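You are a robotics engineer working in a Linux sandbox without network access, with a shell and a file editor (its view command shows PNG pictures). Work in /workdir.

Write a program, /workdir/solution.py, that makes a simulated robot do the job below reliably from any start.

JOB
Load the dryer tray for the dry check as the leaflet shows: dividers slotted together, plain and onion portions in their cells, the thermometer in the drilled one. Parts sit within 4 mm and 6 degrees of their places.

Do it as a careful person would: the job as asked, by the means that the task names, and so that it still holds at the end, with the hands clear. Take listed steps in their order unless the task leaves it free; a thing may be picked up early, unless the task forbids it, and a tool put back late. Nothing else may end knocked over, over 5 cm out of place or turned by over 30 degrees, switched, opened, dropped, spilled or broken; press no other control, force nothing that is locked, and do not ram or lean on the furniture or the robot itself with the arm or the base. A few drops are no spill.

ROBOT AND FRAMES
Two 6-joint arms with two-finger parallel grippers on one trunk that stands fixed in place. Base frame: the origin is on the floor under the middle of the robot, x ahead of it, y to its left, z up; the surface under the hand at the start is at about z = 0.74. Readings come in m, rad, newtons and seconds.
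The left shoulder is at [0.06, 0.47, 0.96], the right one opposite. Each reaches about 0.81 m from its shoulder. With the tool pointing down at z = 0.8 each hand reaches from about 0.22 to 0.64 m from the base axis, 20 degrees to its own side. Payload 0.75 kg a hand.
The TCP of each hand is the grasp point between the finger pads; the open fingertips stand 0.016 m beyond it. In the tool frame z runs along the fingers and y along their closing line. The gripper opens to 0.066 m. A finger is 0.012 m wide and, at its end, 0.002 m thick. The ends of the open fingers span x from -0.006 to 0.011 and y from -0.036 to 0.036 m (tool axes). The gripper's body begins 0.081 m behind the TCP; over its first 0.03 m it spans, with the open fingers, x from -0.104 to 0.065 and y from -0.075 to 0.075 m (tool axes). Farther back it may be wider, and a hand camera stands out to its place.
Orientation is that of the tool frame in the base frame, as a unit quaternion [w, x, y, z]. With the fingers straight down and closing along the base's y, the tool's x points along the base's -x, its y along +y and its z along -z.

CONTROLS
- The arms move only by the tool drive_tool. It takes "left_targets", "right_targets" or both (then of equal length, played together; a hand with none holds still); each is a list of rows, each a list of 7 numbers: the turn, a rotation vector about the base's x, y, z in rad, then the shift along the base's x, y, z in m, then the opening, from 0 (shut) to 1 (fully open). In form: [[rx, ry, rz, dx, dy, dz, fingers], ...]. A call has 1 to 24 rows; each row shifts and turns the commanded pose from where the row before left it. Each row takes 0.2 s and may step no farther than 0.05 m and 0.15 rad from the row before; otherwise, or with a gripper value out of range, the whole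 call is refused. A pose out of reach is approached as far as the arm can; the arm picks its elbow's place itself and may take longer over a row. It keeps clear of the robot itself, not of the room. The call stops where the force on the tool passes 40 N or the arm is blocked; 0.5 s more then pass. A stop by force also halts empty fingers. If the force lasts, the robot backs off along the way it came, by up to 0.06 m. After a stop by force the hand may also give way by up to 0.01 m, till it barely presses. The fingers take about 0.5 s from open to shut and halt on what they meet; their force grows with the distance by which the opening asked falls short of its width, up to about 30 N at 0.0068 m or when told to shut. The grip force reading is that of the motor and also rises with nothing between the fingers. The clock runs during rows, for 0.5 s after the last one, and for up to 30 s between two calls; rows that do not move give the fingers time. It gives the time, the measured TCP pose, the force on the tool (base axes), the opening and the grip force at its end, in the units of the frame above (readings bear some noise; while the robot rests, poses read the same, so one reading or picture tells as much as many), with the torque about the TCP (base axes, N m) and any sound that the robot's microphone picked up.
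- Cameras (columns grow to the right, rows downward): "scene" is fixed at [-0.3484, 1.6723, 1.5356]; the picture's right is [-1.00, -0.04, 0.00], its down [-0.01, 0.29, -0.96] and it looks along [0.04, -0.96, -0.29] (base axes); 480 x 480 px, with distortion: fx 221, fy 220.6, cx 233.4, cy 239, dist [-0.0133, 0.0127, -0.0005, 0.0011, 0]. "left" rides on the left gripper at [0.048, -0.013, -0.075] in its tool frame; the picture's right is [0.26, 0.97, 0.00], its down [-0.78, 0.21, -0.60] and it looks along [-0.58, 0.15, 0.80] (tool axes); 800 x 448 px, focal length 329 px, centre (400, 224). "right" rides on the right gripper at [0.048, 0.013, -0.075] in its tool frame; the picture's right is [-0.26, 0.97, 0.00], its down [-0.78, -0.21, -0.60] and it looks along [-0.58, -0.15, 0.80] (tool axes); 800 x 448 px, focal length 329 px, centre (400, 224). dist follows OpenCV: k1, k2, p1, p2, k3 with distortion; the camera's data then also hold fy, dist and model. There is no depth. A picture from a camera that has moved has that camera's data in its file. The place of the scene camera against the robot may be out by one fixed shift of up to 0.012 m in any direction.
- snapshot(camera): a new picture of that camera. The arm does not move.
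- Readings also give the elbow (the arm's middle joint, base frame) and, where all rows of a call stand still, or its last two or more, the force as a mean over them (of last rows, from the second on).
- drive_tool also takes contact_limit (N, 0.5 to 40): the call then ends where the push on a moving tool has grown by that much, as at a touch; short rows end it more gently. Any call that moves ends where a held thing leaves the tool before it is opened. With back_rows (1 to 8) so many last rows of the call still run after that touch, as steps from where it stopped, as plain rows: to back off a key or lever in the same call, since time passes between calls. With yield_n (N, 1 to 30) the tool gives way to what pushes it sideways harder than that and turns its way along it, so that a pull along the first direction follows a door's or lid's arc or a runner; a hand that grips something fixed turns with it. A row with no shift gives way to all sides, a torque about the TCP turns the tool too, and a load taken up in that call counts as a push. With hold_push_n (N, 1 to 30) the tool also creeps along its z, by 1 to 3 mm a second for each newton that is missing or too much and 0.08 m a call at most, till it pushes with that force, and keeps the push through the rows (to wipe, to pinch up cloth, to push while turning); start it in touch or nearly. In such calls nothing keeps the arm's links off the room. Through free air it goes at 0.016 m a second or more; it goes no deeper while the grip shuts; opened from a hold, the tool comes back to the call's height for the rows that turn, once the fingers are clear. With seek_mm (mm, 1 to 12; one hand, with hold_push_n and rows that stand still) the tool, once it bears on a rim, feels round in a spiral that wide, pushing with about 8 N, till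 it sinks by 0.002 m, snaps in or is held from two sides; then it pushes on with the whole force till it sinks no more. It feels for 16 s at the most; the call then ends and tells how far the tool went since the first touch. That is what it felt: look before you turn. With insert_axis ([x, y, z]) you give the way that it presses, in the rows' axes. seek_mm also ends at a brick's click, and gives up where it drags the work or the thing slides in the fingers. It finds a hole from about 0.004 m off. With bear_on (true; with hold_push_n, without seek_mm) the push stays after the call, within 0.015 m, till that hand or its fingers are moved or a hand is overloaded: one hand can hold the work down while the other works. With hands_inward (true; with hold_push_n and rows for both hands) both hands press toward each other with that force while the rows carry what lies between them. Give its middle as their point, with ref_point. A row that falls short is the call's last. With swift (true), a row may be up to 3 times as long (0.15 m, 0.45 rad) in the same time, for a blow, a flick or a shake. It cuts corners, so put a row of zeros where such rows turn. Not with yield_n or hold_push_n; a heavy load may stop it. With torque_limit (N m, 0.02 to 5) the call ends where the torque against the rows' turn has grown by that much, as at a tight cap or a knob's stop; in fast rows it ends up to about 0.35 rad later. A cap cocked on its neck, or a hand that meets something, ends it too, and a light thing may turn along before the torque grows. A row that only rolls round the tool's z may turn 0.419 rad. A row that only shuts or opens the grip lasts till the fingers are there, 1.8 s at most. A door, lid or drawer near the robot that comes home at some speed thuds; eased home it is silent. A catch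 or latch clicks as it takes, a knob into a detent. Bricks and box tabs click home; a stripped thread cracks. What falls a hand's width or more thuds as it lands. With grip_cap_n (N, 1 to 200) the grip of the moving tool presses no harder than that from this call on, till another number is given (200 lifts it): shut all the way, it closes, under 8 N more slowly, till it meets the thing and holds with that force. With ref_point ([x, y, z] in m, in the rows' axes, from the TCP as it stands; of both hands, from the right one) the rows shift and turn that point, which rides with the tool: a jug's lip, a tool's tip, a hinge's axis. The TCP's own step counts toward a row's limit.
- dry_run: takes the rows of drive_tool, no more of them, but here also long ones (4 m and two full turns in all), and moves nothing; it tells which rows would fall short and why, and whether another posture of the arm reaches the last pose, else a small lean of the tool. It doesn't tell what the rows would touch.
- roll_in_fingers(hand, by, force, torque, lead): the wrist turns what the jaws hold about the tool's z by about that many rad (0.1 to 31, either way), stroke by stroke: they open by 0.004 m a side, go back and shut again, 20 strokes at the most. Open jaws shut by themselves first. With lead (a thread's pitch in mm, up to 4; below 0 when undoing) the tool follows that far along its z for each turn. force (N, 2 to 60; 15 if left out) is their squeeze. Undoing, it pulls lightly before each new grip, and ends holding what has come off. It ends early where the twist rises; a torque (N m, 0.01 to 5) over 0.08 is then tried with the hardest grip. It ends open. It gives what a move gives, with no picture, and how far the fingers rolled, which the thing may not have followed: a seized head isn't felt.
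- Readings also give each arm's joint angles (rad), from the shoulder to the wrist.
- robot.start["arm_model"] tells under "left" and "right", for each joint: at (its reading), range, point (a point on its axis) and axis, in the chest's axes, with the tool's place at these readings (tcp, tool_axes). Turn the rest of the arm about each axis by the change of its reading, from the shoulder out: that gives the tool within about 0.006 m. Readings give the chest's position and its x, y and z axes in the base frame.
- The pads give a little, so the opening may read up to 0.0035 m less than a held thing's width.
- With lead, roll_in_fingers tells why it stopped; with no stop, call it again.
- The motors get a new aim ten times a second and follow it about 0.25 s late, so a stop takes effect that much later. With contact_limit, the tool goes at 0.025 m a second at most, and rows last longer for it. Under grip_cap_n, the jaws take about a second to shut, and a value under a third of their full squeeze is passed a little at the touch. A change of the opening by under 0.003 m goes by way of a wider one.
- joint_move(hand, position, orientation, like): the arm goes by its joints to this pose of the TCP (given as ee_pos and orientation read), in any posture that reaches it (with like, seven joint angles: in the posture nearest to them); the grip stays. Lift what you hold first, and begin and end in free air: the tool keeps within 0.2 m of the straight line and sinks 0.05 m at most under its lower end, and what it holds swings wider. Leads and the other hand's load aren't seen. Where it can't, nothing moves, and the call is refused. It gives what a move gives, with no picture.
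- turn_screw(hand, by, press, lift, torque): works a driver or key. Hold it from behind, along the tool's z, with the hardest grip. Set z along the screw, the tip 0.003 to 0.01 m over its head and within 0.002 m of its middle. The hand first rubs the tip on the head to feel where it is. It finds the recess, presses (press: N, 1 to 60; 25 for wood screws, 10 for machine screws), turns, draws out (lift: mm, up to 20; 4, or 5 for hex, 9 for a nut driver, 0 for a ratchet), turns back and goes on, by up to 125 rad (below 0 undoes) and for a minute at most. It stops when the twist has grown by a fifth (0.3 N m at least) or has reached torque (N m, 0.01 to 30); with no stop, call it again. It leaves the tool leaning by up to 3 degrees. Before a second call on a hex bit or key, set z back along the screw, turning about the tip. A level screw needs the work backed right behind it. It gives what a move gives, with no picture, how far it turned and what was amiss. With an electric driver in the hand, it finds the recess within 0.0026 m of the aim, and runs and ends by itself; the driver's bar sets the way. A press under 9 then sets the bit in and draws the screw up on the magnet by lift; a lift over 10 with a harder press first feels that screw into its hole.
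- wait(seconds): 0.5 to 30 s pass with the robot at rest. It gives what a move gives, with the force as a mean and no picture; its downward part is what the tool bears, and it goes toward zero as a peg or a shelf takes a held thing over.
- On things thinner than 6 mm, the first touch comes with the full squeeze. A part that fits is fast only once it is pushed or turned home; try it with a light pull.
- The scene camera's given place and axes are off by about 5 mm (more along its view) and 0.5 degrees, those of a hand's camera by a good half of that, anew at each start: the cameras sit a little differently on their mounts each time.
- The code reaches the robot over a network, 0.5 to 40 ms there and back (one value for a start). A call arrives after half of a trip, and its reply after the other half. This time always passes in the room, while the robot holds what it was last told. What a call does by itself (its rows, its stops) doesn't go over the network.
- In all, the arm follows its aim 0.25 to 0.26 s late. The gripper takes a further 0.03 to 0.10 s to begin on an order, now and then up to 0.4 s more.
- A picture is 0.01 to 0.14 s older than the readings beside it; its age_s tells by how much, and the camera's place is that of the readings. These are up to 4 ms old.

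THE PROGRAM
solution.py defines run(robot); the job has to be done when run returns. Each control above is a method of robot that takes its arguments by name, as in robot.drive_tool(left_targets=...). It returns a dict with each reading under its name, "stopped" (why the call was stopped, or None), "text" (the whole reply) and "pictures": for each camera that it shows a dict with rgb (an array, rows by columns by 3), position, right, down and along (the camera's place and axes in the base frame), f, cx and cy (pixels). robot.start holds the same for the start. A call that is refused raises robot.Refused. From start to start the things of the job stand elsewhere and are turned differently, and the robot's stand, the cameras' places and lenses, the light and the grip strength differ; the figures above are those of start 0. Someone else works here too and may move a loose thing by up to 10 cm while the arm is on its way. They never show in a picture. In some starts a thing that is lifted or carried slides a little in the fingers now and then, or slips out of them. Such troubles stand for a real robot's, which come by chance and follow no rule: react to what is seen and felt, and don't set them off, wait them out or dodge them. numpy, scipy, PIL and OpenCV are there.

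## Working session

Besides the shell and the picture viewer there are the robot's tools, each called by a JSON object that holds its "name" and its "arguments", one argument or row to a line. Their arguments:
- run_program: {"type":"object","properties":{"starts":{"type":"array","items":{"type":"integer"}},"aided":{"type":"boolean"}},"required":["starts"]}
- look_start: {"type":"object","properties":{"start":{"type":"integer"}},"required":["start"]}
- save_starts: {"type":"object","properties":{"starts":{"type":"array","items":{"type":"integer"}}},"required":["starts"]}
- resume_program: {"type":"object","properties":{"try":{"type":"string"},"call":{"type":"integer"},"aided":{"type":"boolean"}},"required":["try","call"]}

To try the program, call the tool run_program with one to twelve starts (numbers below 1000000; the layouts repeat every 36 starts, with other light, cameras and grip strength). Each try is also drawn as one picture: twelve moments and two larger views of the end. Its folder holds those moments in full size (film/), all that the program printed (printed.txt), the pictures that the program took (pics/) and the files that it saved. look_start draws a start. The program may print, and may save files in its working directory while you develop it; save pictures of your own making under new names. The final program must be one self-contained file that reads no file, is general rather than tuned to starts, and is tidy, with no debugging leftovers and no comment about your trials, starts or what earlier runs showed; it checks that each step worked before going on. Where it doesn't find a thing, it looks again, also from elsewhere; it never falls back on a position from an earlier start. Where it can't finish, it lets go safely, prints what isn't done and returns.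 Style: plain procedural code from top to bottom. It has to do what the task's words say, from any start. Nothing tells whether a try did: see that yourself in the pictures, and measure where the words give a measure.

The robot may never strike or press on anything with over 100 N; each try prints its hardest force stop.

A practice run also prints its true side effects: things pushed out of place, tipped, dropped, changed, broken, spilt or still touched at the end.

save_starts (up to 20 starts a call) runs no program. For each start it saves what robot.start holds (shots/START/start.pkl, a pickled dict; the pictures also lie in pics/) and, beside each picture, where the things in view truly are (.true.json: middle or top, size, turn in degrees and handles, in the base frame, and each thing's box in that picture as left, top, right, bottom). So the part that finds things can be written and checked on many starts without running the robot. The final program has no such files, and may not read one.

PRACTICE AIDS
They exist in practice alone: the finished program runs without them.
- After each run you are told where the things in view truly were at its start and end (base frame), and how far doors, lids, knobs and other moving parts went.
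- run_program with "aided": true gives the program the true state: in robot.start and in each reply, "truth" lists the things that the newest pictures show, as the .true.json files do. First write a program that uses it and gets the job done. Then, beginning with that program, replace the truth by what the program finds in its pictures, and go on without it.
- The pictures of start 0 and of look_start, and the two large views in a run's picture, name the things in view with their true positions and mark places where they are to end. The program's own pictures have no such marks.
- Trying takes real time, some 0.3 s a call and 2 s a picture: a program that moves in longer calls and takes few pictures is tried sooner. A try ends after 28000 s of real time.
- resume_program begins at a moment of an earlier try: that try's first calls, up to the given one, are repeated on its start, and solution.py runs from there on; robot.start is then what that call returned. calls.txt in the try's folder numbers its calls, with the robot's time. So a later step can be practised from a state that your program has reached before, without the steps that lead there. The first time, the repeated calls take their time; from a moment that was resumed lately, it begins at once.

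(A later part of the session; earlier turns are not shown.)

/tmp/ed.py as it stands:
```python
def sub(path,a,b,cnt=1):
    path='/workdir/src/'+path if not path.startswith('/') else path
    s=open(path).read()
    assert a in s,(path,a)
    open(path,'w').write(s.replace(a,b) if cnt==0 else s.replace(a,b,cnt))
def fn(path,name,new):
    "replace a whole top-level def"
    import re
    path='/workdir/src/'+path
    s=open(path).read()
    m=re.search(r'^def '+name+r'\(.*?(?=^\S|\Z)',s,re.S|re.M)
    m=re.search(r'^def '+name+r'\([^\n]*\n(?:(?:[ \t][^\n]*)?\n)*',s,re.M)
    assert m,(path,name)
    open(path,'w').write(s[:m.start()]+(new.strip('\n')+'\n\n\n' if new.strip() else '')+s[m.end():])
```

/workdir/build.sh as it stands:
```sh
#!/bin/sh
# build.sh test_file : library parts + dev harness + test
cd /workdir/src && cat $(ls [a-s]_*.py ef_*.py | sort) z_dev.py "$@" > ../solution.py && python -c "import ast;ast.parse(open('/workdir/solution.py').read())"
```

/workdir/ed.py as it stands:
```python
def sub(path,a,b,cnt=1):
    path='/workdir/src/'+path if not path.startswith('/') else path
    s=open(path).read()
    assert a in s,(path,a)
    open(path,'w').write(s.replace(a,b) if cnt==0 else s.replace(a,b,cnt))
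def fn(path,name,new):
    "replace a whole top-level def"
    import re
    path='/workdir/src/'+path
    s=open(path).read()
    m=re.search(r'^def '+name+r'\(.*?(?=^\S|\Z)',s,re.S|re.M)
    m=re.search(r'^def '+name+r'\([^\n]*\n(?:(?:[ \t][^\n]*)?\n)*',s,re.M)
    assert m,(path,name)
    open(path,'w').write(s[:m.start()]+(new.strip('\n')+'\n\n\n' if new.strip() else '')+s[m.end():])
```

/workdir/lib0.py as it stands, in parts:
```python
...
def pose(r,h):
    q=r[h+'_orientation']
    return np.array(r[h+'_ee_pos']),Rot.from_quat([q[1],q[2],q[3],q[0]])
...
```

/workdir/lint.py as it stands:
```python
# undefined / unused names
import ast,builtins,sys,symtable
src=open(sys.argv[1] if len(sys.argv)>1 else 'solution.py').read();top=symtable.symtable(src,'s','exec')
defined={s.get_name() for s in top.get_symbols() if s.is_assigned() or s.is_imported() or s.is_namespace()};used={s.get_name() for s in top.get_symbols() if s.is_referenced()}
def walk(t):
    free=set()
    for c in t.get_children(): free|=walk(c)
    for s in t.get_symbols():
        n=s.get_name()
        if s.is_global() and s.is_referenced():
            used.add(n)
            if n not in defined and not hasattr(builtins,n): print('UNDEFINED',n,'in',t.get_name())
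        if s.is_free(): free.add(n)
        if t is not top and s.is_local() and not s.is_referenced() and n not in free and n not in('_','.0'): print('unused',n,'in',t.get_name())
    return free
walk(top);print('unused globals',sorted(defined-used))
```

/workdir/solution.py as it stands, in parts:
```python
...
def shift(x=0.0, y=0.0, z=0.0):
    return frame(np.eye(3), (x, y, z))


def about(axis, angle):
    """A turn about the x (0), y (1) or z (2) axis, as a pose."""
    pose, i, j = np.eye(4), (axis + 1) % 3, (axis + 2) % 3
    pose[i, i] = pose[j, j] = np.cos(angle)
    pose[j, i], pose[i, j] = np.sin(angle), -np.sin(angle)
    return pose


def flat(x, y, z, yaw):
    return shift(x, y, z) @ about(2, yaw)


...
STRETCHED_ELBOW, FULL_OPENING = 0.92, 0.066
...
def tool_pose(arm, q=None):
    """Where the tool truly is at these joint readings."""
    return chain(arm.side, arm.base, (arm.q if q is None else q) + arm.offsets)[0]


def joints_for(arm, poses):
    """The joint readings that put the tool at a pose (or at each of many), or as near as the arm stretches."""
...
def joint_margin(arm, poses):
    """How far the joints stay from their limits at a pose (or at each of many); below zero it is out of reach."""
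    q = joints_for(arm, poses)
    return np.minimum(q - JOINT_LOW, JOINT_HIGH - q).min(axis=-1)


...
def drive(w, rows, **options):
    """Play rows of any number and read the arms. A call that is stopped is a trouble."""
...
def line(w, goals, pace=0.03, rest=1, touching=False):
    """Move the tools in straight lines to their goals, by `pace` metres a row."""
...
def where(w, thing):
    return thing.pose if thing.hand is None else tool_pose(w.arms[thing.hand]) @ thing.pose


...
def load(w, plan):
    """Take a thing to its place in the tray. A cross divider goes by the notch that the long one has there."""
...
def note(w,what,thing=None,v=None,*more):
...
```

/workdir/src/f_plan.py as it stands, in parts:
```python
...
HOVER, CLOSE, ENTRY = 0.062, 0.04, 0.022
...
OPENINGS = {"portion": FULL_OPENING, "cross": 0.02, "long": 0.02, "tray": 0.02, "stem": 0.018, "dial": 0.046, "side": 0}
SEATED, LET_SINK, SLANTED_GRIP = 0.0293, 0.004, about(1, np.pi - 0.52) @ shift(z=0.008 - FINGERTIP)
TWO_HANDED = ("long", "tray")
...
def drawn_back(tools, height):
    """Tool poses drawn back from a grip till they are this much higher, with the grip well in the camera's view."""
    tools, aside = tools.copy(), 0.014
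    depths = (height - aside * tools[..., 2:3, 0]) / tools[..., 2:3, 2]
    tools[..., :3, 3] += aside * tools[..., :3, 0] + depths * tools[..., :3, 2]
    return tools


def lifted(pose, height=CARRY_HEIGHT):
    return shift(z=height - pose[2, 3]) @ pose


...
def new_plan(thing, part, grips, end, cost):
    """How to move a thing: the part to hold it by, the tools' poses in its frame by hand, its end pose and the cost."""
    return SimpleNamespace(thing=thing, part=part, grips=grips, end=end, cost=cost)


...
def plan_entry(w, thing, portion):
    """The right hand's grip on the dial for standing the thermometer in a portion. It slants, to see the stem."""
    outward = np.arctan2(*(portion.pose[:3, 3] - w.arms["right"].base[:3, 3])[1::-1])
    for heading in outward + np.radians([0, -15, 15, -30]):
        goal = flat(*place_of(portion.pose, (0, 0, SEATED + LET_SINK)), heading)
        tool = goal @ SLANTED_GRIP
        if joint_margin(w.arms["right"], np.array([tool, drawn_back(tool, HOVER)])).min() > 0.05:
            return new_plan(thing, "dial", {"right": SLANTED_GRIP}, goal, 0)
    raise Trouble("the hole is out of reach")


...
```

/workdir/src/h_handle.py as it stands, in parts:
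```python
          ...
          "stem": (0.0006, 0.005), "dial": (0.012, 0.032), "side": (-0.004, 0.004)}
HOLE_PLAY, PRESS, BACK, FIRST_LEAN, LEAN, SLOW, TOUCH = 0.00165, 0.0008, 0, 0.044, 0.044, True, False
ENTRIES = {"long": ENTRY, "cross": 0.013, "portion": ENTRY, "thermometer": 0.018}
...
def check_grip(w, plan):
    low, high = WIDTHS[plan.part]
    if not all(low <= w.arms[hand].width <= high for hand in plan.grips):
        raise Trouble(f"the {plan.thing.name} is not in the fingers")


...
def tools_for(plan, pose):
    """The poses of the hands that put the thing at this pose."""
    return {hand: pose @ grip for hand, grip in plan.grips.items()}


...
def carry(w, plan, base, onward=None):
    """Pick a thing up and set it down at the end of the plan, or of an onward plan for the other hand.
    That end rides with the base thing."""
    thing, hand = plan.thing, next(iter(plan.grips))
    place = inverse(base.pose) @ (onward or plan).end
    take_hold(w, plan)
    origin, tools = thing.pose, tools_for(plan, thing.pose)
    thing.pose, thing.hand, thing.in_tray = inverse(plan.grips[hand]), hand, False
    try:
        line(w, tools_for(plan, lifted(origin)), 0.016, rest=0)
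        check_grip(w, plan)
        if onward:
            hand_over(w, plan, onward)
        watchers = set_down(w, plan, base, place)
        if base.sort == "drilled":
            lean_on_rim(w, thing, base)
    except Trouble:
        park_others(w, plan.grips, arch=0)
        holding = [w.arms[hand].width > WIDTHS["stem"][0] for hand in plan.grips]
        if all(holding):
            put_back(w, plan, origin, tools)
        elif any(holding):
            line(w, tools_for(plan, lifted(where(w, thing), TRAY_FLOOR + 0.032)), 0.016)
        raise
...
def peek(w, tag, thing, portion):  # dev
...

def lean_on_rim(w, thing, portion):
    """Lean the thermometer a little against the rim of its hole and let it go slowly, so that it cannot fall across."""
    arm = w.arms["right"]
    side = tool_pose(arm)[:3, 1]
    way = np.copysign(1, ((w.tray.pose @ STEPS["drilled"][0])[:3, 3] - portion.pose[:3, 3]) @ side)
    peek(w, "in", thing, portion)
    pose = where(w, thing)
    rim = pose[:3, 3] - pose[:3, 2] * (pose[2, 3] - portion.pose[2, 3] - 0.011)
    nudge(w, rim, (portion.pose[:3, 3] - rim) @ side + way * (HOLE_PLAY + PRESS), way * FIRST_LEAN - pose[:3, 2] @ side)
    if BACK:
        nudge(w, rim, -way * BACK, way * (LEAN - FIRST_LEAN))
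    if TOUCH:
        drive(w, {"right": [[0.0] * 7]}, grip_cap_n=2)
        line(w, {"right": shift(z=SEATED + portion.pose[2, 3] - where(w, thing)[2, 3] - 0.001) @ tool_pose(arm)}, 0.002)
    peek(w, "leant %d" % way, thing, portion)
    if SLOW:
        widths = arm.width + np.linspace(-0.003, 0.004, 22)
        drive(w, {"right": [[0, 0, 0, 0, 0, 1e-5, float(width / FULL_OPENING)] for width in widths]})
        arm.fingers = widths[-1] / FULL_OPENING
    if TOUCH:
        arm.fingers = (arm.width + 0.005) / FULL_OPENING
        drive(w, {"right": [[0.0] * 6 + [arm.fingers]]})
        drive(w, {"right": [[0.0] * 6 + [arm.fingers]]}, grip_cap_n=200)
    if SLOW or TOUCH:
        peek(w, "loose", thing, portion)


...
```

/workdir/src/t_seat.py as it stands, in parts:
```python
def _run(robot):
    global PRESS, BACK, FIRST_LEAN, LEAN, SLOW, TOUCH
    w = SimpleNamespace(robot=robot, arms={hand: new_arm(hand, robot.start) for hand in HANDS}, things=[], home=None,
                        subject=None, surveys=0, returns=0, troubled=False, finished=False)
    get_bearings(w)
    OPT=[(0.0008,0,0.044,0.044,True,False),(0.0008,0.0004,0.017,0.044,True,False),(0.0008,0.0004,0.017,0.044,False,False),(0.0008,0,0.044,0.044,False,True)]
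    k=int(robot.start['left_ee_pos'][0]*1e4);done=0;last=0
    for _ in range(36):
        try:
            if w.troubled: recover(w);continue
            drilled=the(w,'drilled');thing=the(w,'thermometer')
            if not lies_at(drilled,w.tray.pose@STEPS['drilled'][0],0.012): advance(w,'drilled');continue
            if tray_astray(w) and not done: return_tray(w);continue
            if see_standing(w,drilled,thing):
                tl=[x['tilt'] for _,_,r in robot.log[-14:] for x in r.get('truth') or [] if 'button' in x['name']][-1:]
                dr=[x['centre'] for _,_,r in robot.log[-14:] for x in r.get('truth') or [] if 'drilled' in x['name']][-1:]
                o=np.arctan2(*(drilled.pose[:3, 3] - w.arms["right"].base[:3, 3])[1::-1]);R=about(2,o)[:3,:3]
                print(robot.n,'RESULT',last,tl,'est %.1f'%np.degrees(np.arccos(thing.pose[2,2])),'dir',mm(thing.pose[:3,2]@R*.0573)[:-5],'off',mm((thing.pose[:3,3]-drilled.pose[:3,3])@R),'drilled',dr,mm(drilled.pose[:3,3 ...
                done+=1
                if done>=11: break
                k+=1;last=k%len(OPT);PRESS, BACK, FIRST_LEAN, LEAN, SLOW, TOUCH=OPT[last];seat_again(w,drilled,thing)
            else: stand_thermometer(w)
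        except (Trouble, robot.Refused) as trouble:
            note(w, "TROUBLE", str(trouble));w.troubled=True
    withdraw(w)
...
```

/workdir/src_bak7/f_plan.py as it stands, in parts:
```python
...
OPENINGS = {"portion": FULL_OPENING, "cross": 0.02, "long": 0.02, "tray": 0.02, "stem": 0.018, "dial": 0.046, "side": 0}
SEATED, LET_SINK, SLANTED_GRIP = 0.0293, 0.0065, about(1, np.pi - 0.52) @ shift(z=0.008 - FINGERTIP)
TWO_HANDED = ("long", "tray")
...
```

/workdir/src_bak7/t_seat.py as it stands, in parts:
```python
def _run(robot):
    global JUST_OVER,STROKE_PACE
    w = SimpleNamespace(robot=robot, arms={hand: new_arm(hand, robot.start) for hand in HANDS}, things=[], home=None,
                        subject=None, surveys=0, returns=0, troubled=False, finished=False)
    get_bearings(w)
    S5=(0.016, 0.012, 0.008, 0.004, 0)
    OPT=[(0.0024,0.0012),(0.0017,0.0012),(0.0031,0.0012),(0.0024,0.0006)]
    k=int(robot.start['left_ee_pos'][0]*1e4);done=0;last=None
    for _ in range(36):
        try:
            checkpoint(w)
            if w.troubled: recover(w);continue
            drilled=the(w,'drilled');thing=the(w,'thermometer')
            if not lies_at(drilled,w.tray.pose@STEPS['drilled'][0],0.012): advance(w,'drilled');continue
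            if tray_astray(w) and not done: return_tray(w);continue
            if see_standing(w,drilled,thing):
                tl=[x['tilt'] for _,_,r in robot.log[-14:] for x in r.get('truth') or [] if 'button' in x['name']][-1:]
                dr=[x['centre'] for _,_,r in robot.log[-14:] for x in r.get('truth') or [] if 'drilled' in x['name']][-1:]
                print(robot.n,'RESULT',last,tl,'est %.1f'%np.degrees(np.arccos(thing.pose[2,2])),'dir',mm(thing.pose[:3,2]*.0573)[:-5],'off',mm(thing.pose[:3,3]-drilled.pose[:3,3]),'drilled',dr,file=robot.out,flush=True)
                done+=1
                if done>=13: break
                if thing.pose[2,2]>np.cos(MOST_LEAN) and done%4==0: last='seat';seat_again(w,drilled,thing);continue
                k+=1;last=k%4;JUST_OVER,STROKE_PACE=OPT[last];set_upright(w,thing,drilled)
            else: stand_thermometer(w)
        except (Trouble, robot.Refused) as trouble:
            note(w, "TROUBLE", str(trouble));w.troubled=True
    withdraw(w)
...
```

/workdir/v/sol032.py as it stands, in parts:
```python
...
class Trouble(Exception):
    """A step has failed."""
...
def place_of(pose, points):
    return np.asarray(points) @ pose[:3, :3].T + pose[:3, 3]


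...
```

View /workdir/v/m.png

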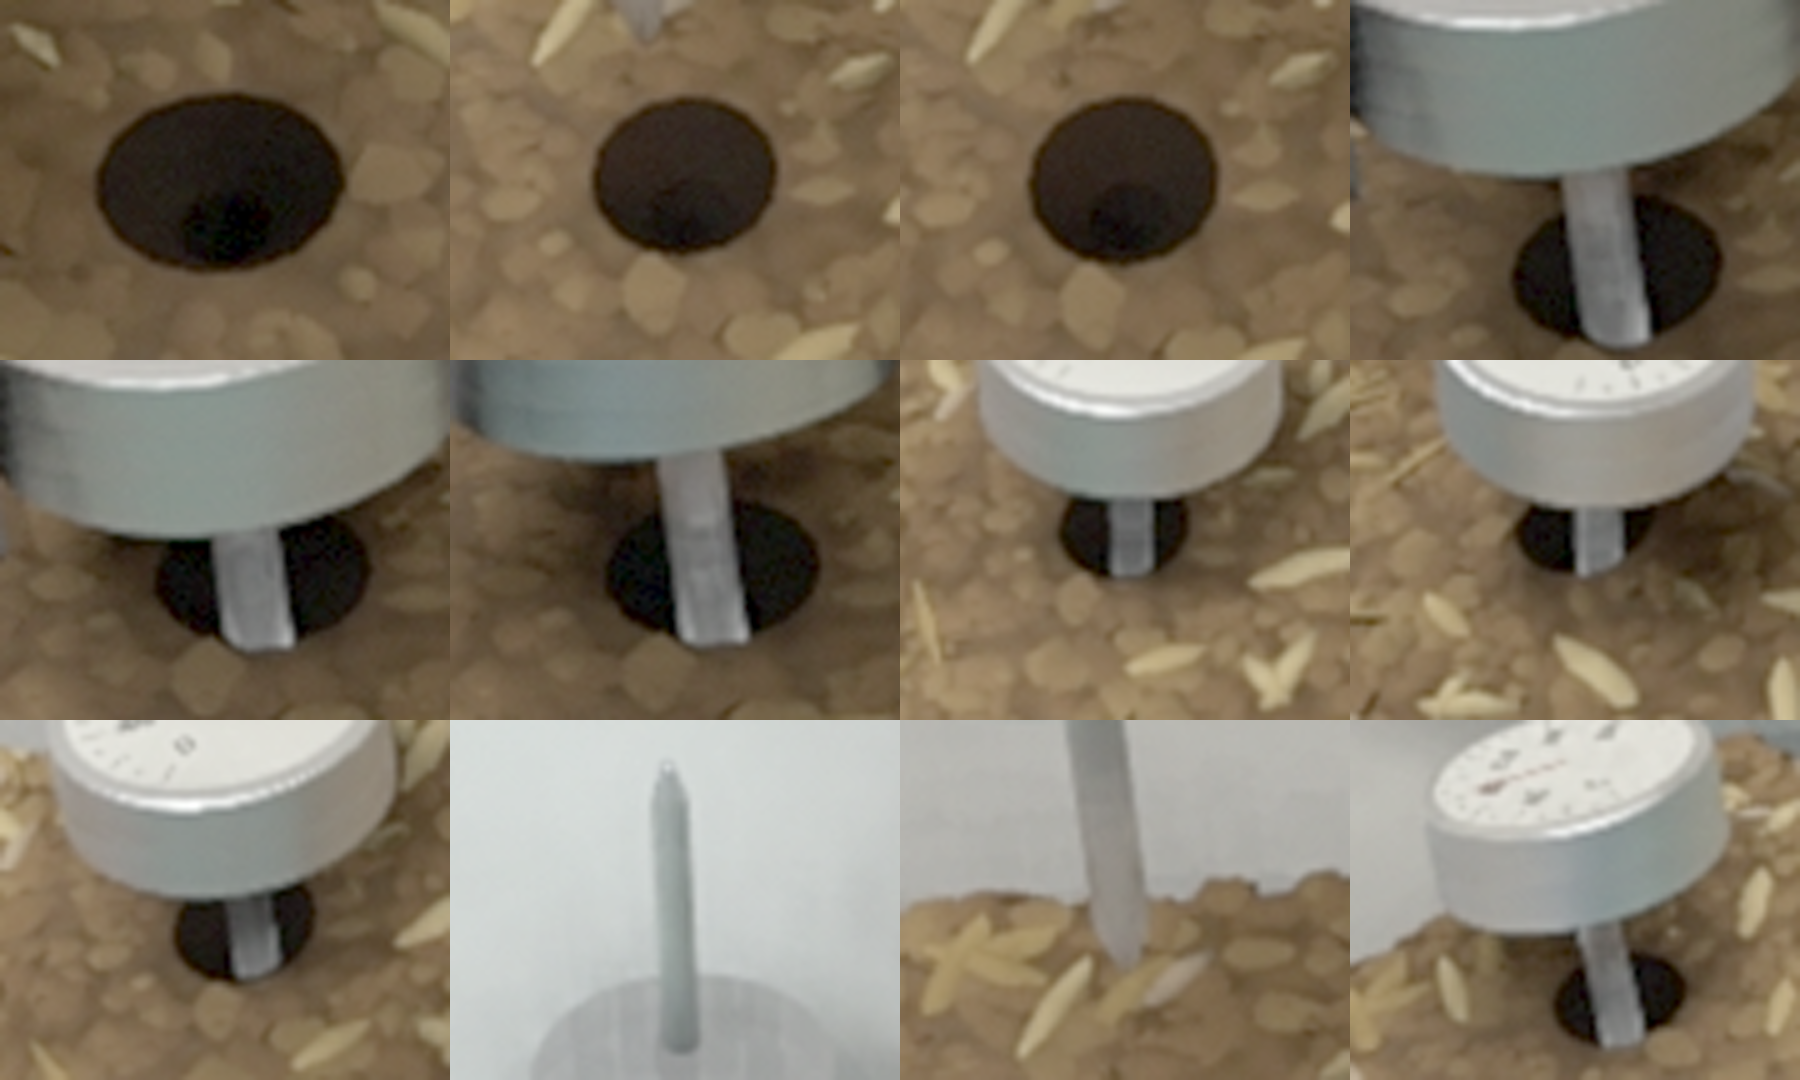

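```bash
cd /workdir && grep -c "TROUBLE" runs/043*/notes.txt; grep -B8 "held up on their way to the thermo" runs/043_start65/notes.txt | cut -c1-200 | head -24;  grep -B6 "held up on their way to the portion" runs/043_start5*/notes.txt | cut -c1-200 | head -24
```

```text
runs/043_start14/notes.txt:3
runs/043_start55/notes.txt:0
runs/043_start58/notes.txt:2
runs/043_start59/notes.txt:1
runs/043_start61/notes.txt:0
runs/043_start65/notes.txt:7
runs/043_start66/notes.txt:0
runs/043_start69/notes.txt:0
136 in rim -0.4 -1.0 lean 0.1 -0.7 z 3.1 w 27.9 [([0.529, -0.131, 0.778], 3)] [[0.529, -0.13, 0.762]]
139 leant 1 rim -0.8 2.4 lean 0.5 -0.7 z 1.1 w 27.9 [([0.527, -0.129, 0.777], 1)] [[0.527, -0.129, 0.762]]
141 loose rim -0.4 2.2 lean 0.4 -0.7 z 0.7 w 31.8 [([0.526, -0.13, 0.775], 10)] [[0.528, -0.129, 0.762]]
148 placed thermo -3.0 2.6 -3.3 -2.5 -1.7 7.5
154 found thermo -4.2 -2.9 -0.1 7.0 -9.6 0.0 seen 0.60 at 516.8 -125.4 791.3 tilt 11.8
154 RESULT 1 [10] est 11.8 dir -11.8 0.2 off -5.1 0.2 29.2 drilled [[0.528, -0.129, 0.762]] 342.6 -411.0 762.0
157 before thermo 0.8 0.9 0.1 0.0 0.0 0.0 seen 0.46 at 517.6 -124.5 791.4 tilt 11.8 ([0.526, -0.13, 0.775], 10)
164 down thermometer 13.1 11.6 6.2 
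164 TROUBLE the fingers are held up on their way to the thermometer 
173 found thermo -4.1 -2.9 -0.2 4.5 -9.1 0.0 seen 0.57 at 520.7 -131.5 791.2 tilt 10.1
173 RESULT 2 [10] est 10.1 dir -9.9 1.7 off -5.1 0.1 29.1 drilled [[0.532, -0.135, 0.762]] 347.4 -414.0 762.0
176 before thermo 0.5 -0.4 0.0 -0.0 0.0 -0.0 seen 0.52 at 521.2 -131.9 791.2 tilt 10.1 ([0.53, -0.136, 0.775], 10)
183 down thermometer 2.7 9.5 4.5 
183 TROUBLE the fingers are held up on their way to the thermometer 
192 found thermo -4.6 -2.8 -0.2 6.3 -7.9 0.0 seen 0.56 at 516.9 -126.4 791.1 tilt 10.1
192 RESULT 3 [11] est 10.1 dir -10.1 -0.3 off -5.4 0.5 29.1 drilled [[0.529, -0.13, 0.762]] 343.3 -411.5 762.1
195 before thermo 0.5 -0.4 0.0 -0.0 0.0 0.0 seen 0.49 at 517.3 -126.7 791.1 tilt 10.1 ([0.527, -0.131, 0.775], 11)
202 down thermometer 9.7 5.9 5.2 
202 TROUBLE the fingers are held up on their way to the thermometer 
211 found thermo -5.2 -1.4 -0.3 2.1 -9.7 0.0 seen 0.55 at 520.4 -131.2 791.1 tilt 9.9
211 RESULT 0 [11] est 9.9 dir -9.0 4.0 off -5.0 1.9 29.0 drilled [[0.533, -0.136, 0.762]] 348.3 -414.5 762.1
214 before thermo 0.0 -0.5 0.0 0.0 -0.0 0.0 seen 0.50 at 520.5 -131.7 791.1 tilt 9.9 ([0.531, -0.137, 0.775], 11)
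216 down thermometer -0.7 3.8 1.6 
217 down again thermometer 1.1 5.0 4.0 
runs/043_start58/notes.txt-303 leant 1 rim -0.1 2.4 lean 0.2 -0.8 z 3.4 w 28.3 [([0.464, -0.132, 0.778], 1)] [[0.465, -0.133, 0.762]]
runs/043_start58/notes.txt-305 loose rim -1.0 2.2 lean 0.3 -0.8 z 2.2 w 32.3 [([0.463, -0.133, 0.775], 7)] [[0.464, -0.133, 0.762]]
runs/043_start58/notes.txt-312 placed thermo -2.9 3.1 -1.8 -3.1 -1.3 7.2
runs/043_start58/notes.txt-312 == plan drilled right lean35 off8 yaw90 cost 10.8 from 469.2 -135.2 762.1 gap 0.005 wanted 0.090
runs/043_start58/notes.txt-315 before portion -3.0 0.2 0.0 0.0 0.0 -0.8 seen 0.89/0.80 n49 drilled 0.96 0.12 q48 | true 203 -64 4 y1 t0 est-true -0.1 0.1 -0.8 y0.4
runs/043_start58/notes.txt-320 down portion -4.9 -1.4 -8.2 
runs/043_start58/notes.txt:320 TROUBLE the fingers are held up on their way to the portion 
--
runs/043_start58/notes.txt-361 level portion 0.8 -0.8 0.0 0.0 0.0 -2.9  0.94
runs/043_start58/notes.txt-361 found portion  seen 0.94/0.98 n354 portion 0.00 0.00 q0 | true 365 -93 1 y87 t0 est-true 0.2 -0.4 -0.9 y0.0
runs/043_start58/notes.txt-361 == plan drilled right lean35 off8 yaw90 cost 11.5 from 467.7 -134.3 762.0 gap 0.006 wanted 0.090
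runs/043_start58/notes.txt-366 before portion 0.1 -0.3 0.0 0.0 -0.0 -0.6 seen 0.91/0.90 n49 drilled 0.96 0.12 q48 | true 202 -62 4 y1 t0 est-true 1.0 -0.2 -0.9 y0.5
runs/043_start58/notes.txt-369 down portion -3.1 0.7 -7.2 
runs/043_start58/notes.txt-370 down again portion -4.7 0.5 -5.1 
runs/043_start58/notes.txt:370 TROUBLE the fingers are held up on their way to the portion 
--
runs/043_start59/notes.txt-405 loose rim 0.5 1.5 lean -0.3 0.0 z 0.3 w 33.6 [([0.515, -0.23, 0.775], 6)] [[0.515, -0.232, 0.762]]
runs/043_start59/notes.txt-412 placed thermo -0.6 3.1 -3.7 -2.9 -1.1 6.7
runs/043_start59/notes.txt-412 == plan drilled right lean25 off-8 yaw89 cost 11.2 from 516.6 -238.0 762.1 gap 0.005 wanted 0.141
runs/043_start59/notes.txt-415 before portion -0.7 1.2 0.0 -0.0 0.0 -1.1 seen 0.92/0.94 n61 drilled 0.92 0.13 q47 | true 202 -64 4 y-178 t0 est-true -1.1 1.1 -0.7 y-0.2
runs/043_start59/notes.txt-417 down portion -3.6 0.0 -7.0 
runs/043_start59/notes.txt-418 down again portion -5.0 -0.5 -3.8 
runs/043_start59/notes.txt:418 TROUBLE the fingers are held up on their way to the portion 
```

```bash
cd /workdir && PYTHONPATH=. python - <<'EOF'
from ed import *
fn('h_handle.py','nudge','')
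fn('h_handle.py','lean_on_rim','''def lean_on_rim(w, thing, portion):
    arm = w.arms["right"]
    if PUSH:
        line(w, {"right": shift(z=SEATED + portion.pose[2, 3] - where(w, thing)[2, 3] - PUSH) @ tool_pose(arm)}, 0.003, touching=True)
        note(w, "pushed", arm.force)
    peek(w, "in", thing, portion)
    if SLOW:
        widths = arm.width + np.linspace(-0.003, 0.004, 22)
        drive(w, {"right": [[0, 0, 0, 0, 0, 1e-5, float(width / FULL_OPENING)] for width in widths]})
        arm.fingers = widths[-1] / FULL_OPENING
''')
sub('h_handle.py','HOLE_PLAY, PRESS, BACK, FIRST_LEAN, LEAN, SLOW, TOUCH = 0.00165, 0.0008, 0, 0.044, 0.044, True, False','PUSH, SLOW = 0, False')
sub('f_plan.py','''    outward = np.arctan2(*(portion.pose[:3, 3] - w.arms["right"].base[:3, 3])[1::-1])
    for heading in outward + np.radians([0, -15, 15, -30]):
''','''    for heading in np.radians([10, -5, 25, -20, 40]):
''')
sub('f_plan.py','''        if joint_margin(w.arms["right"], np.array([tool, drawn_back(tool, HOVER)])).min() > 0.05:
''','''        tools = [tool, drawn_back(tool, HOVER), *(goal @ about(1, lean) @ SLANTED_GRIP for lean in (-0.2, 0.2))]
        if joint_margin(w.arms["right"], np.array(tools)).min() > 0.03:
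''')
sub('f_plan.py','SEATED, LET_SINK, SLANTED_GRIP = 0.0293, 0.004,','SEATED, LET_SINK, SLANTED_GRIP = 0.0293, 0.0065,')
sub('h_handle.py','''        line(w, tools_for(plan, lifted(origin)), 0.016, rest=0)
        check_grip(w, plan)
''','''        standing = thing.name == "thermometer" and origin[2, 2] > 0.9
        line(w, tools_for(plan, origin @ shift(z=0.04) if standing else lifted(origin)), 0.016, rest=0)
        check_grip(w, plan)
''')
s=open('src/t_seat.py').read()
s=s.replace('global PRESS, BACK, FIRST_LEAN, LEAN, SLOW, TOUCH','global PUSH, SLOW, LET_SINK')
import re
s=re.sub(r'OPT=\[.*\n','OPT=[(0,False,0.0065),(0,False,0.013),(0,True,0.004),(0,True,0.013),(0.008,False,0.004),(0.002,True,0.004)]\n',s)
s=s.replace('PRESS, BACK, FIRST_LEAN, LEAN, SLOW, TOUCH=OPT[last];','PUSH, SLOW, LET_SINK=OPT[last];ENTRIES["thermometer"]=0.0245-LET_SINK;')
s=s.replace('done>=11','done>=13')
open('src/t_seat.py','w').write(s)
EOF
./build.sh t_seat.py && python lint.py | grep UNDEF
cat > q8.py <<'EOF'
exec(open('solution.py').read())
import pickle
w=pickle.load(open(sorted(__import__('glob').glob('runs/032_start58/cp_*.pkl'))[-1],'rb'))
for x,y in [(0.48,-0.23),(0.48,-0.08),(0.53,-0.23),(0.53,-0.13),(0.53,-0.08),(0.58,-0.08),(0.58,-0.23),(0.58,-0.13)]:
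    out=[]
    for heading in np.radians([10, -5, 25, -20, 40]):
        goal=flat(x,y,0.798,heading);tool=goal@SLANTED_GRIP
        tools = [tool, drawn_back(tool, HOVER), *(goal @ about(1, lean) @ SLANTED_GRIP for lean in (-0.2, 0.2))]
        out.append('%.2f'%joint_margin(w.arms['right'],np.array(tools)).min())
    print(x,y,out,np.round(joints_for(w.arms['right'],flat(x,y,0.798,0.17)@SLANTED_GRIP)*100))
EOF
python q8.py
```

```text
UNDEFINED RESUME in run
0.48 -0.23 ['0.06', '0.25', '-0.42', '0.43', '-0.04'] [ 59.  46. 195. -65.  33. 108.]
0.48 -0.08 ['0.28', '0.40', '0.04', '0.34', '-0.17'] [ 85.  71. 146. -51.  64. 111.]
0.53 -0.23 ['0.01', '0.23', '-0.38', '0.46', '-0.04'] [ 53.  56. 176. -45.  38.  82.]
0.53 -0.13 ['0.17', '0.39', '-0.06', '0.34', '-0.14'] [ 70.  71. 146. -44.  58.  93.]
0.53 -0.08 ['0.28', '0.26', '0.04', '0.18', '-0.09'] [ 77.  82. 125. -41.  70.  94.]
0.58 -0.08 ['0.10', '-0.13', '0.10', '-0.30', '0.03'] [ 71.  95.  98. -32.  80.  78.]
0.58 -0.23 ['-0.01', '0.23', '-0.19', '0.41', '0.01'] [ 47.  67. 154. -30.  46.  61.]
0.58 -0.13 ['0.19', '0.23', '-0.02', '0.16', '-0.02'] [ 64.  83. 122. -33.  66.  76.]
```

```bash
cd /workdir && PYTHONPATH=. python - <<'EOF'
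from ed import *
fn('f_plan.py','plan_entry','''def plan_entry(w, thing, portion):
    """The right hand's grip on the dial for standing the thermometer in a portion. It slants, to see the stem,
    and leaves the joints room for a thermometer that leans."""
    def margin(goal):
        tools = np.array([goal @ about(1, lean) @ SLANTED_GRIP for lean in (-0.2, 0, 0.2)])
        return min(joint_margin(w.arms["right"], np.r_[tools, drawn_back(tools, HOVER)]).min(), 0.12)

    place = place_of(portion.pose, (0, 0, SEATED + LET_SINK))
    goal = max((flat(*place, heading) for heading in np.radians([10, 0, 20, -10, 30, -20])), key=margin)
    if margin(goal) < -0.1:
        raise Trouble("the hole is out of reach")
    return new_plan(thing, "dial", {"right": SLANTED_GRIP}, goal, 0)
''')
EOF
./build.sh t_seat.py && python lint.py | grep UNDEF
```

```text
UNDEFINED RESUME in run
```

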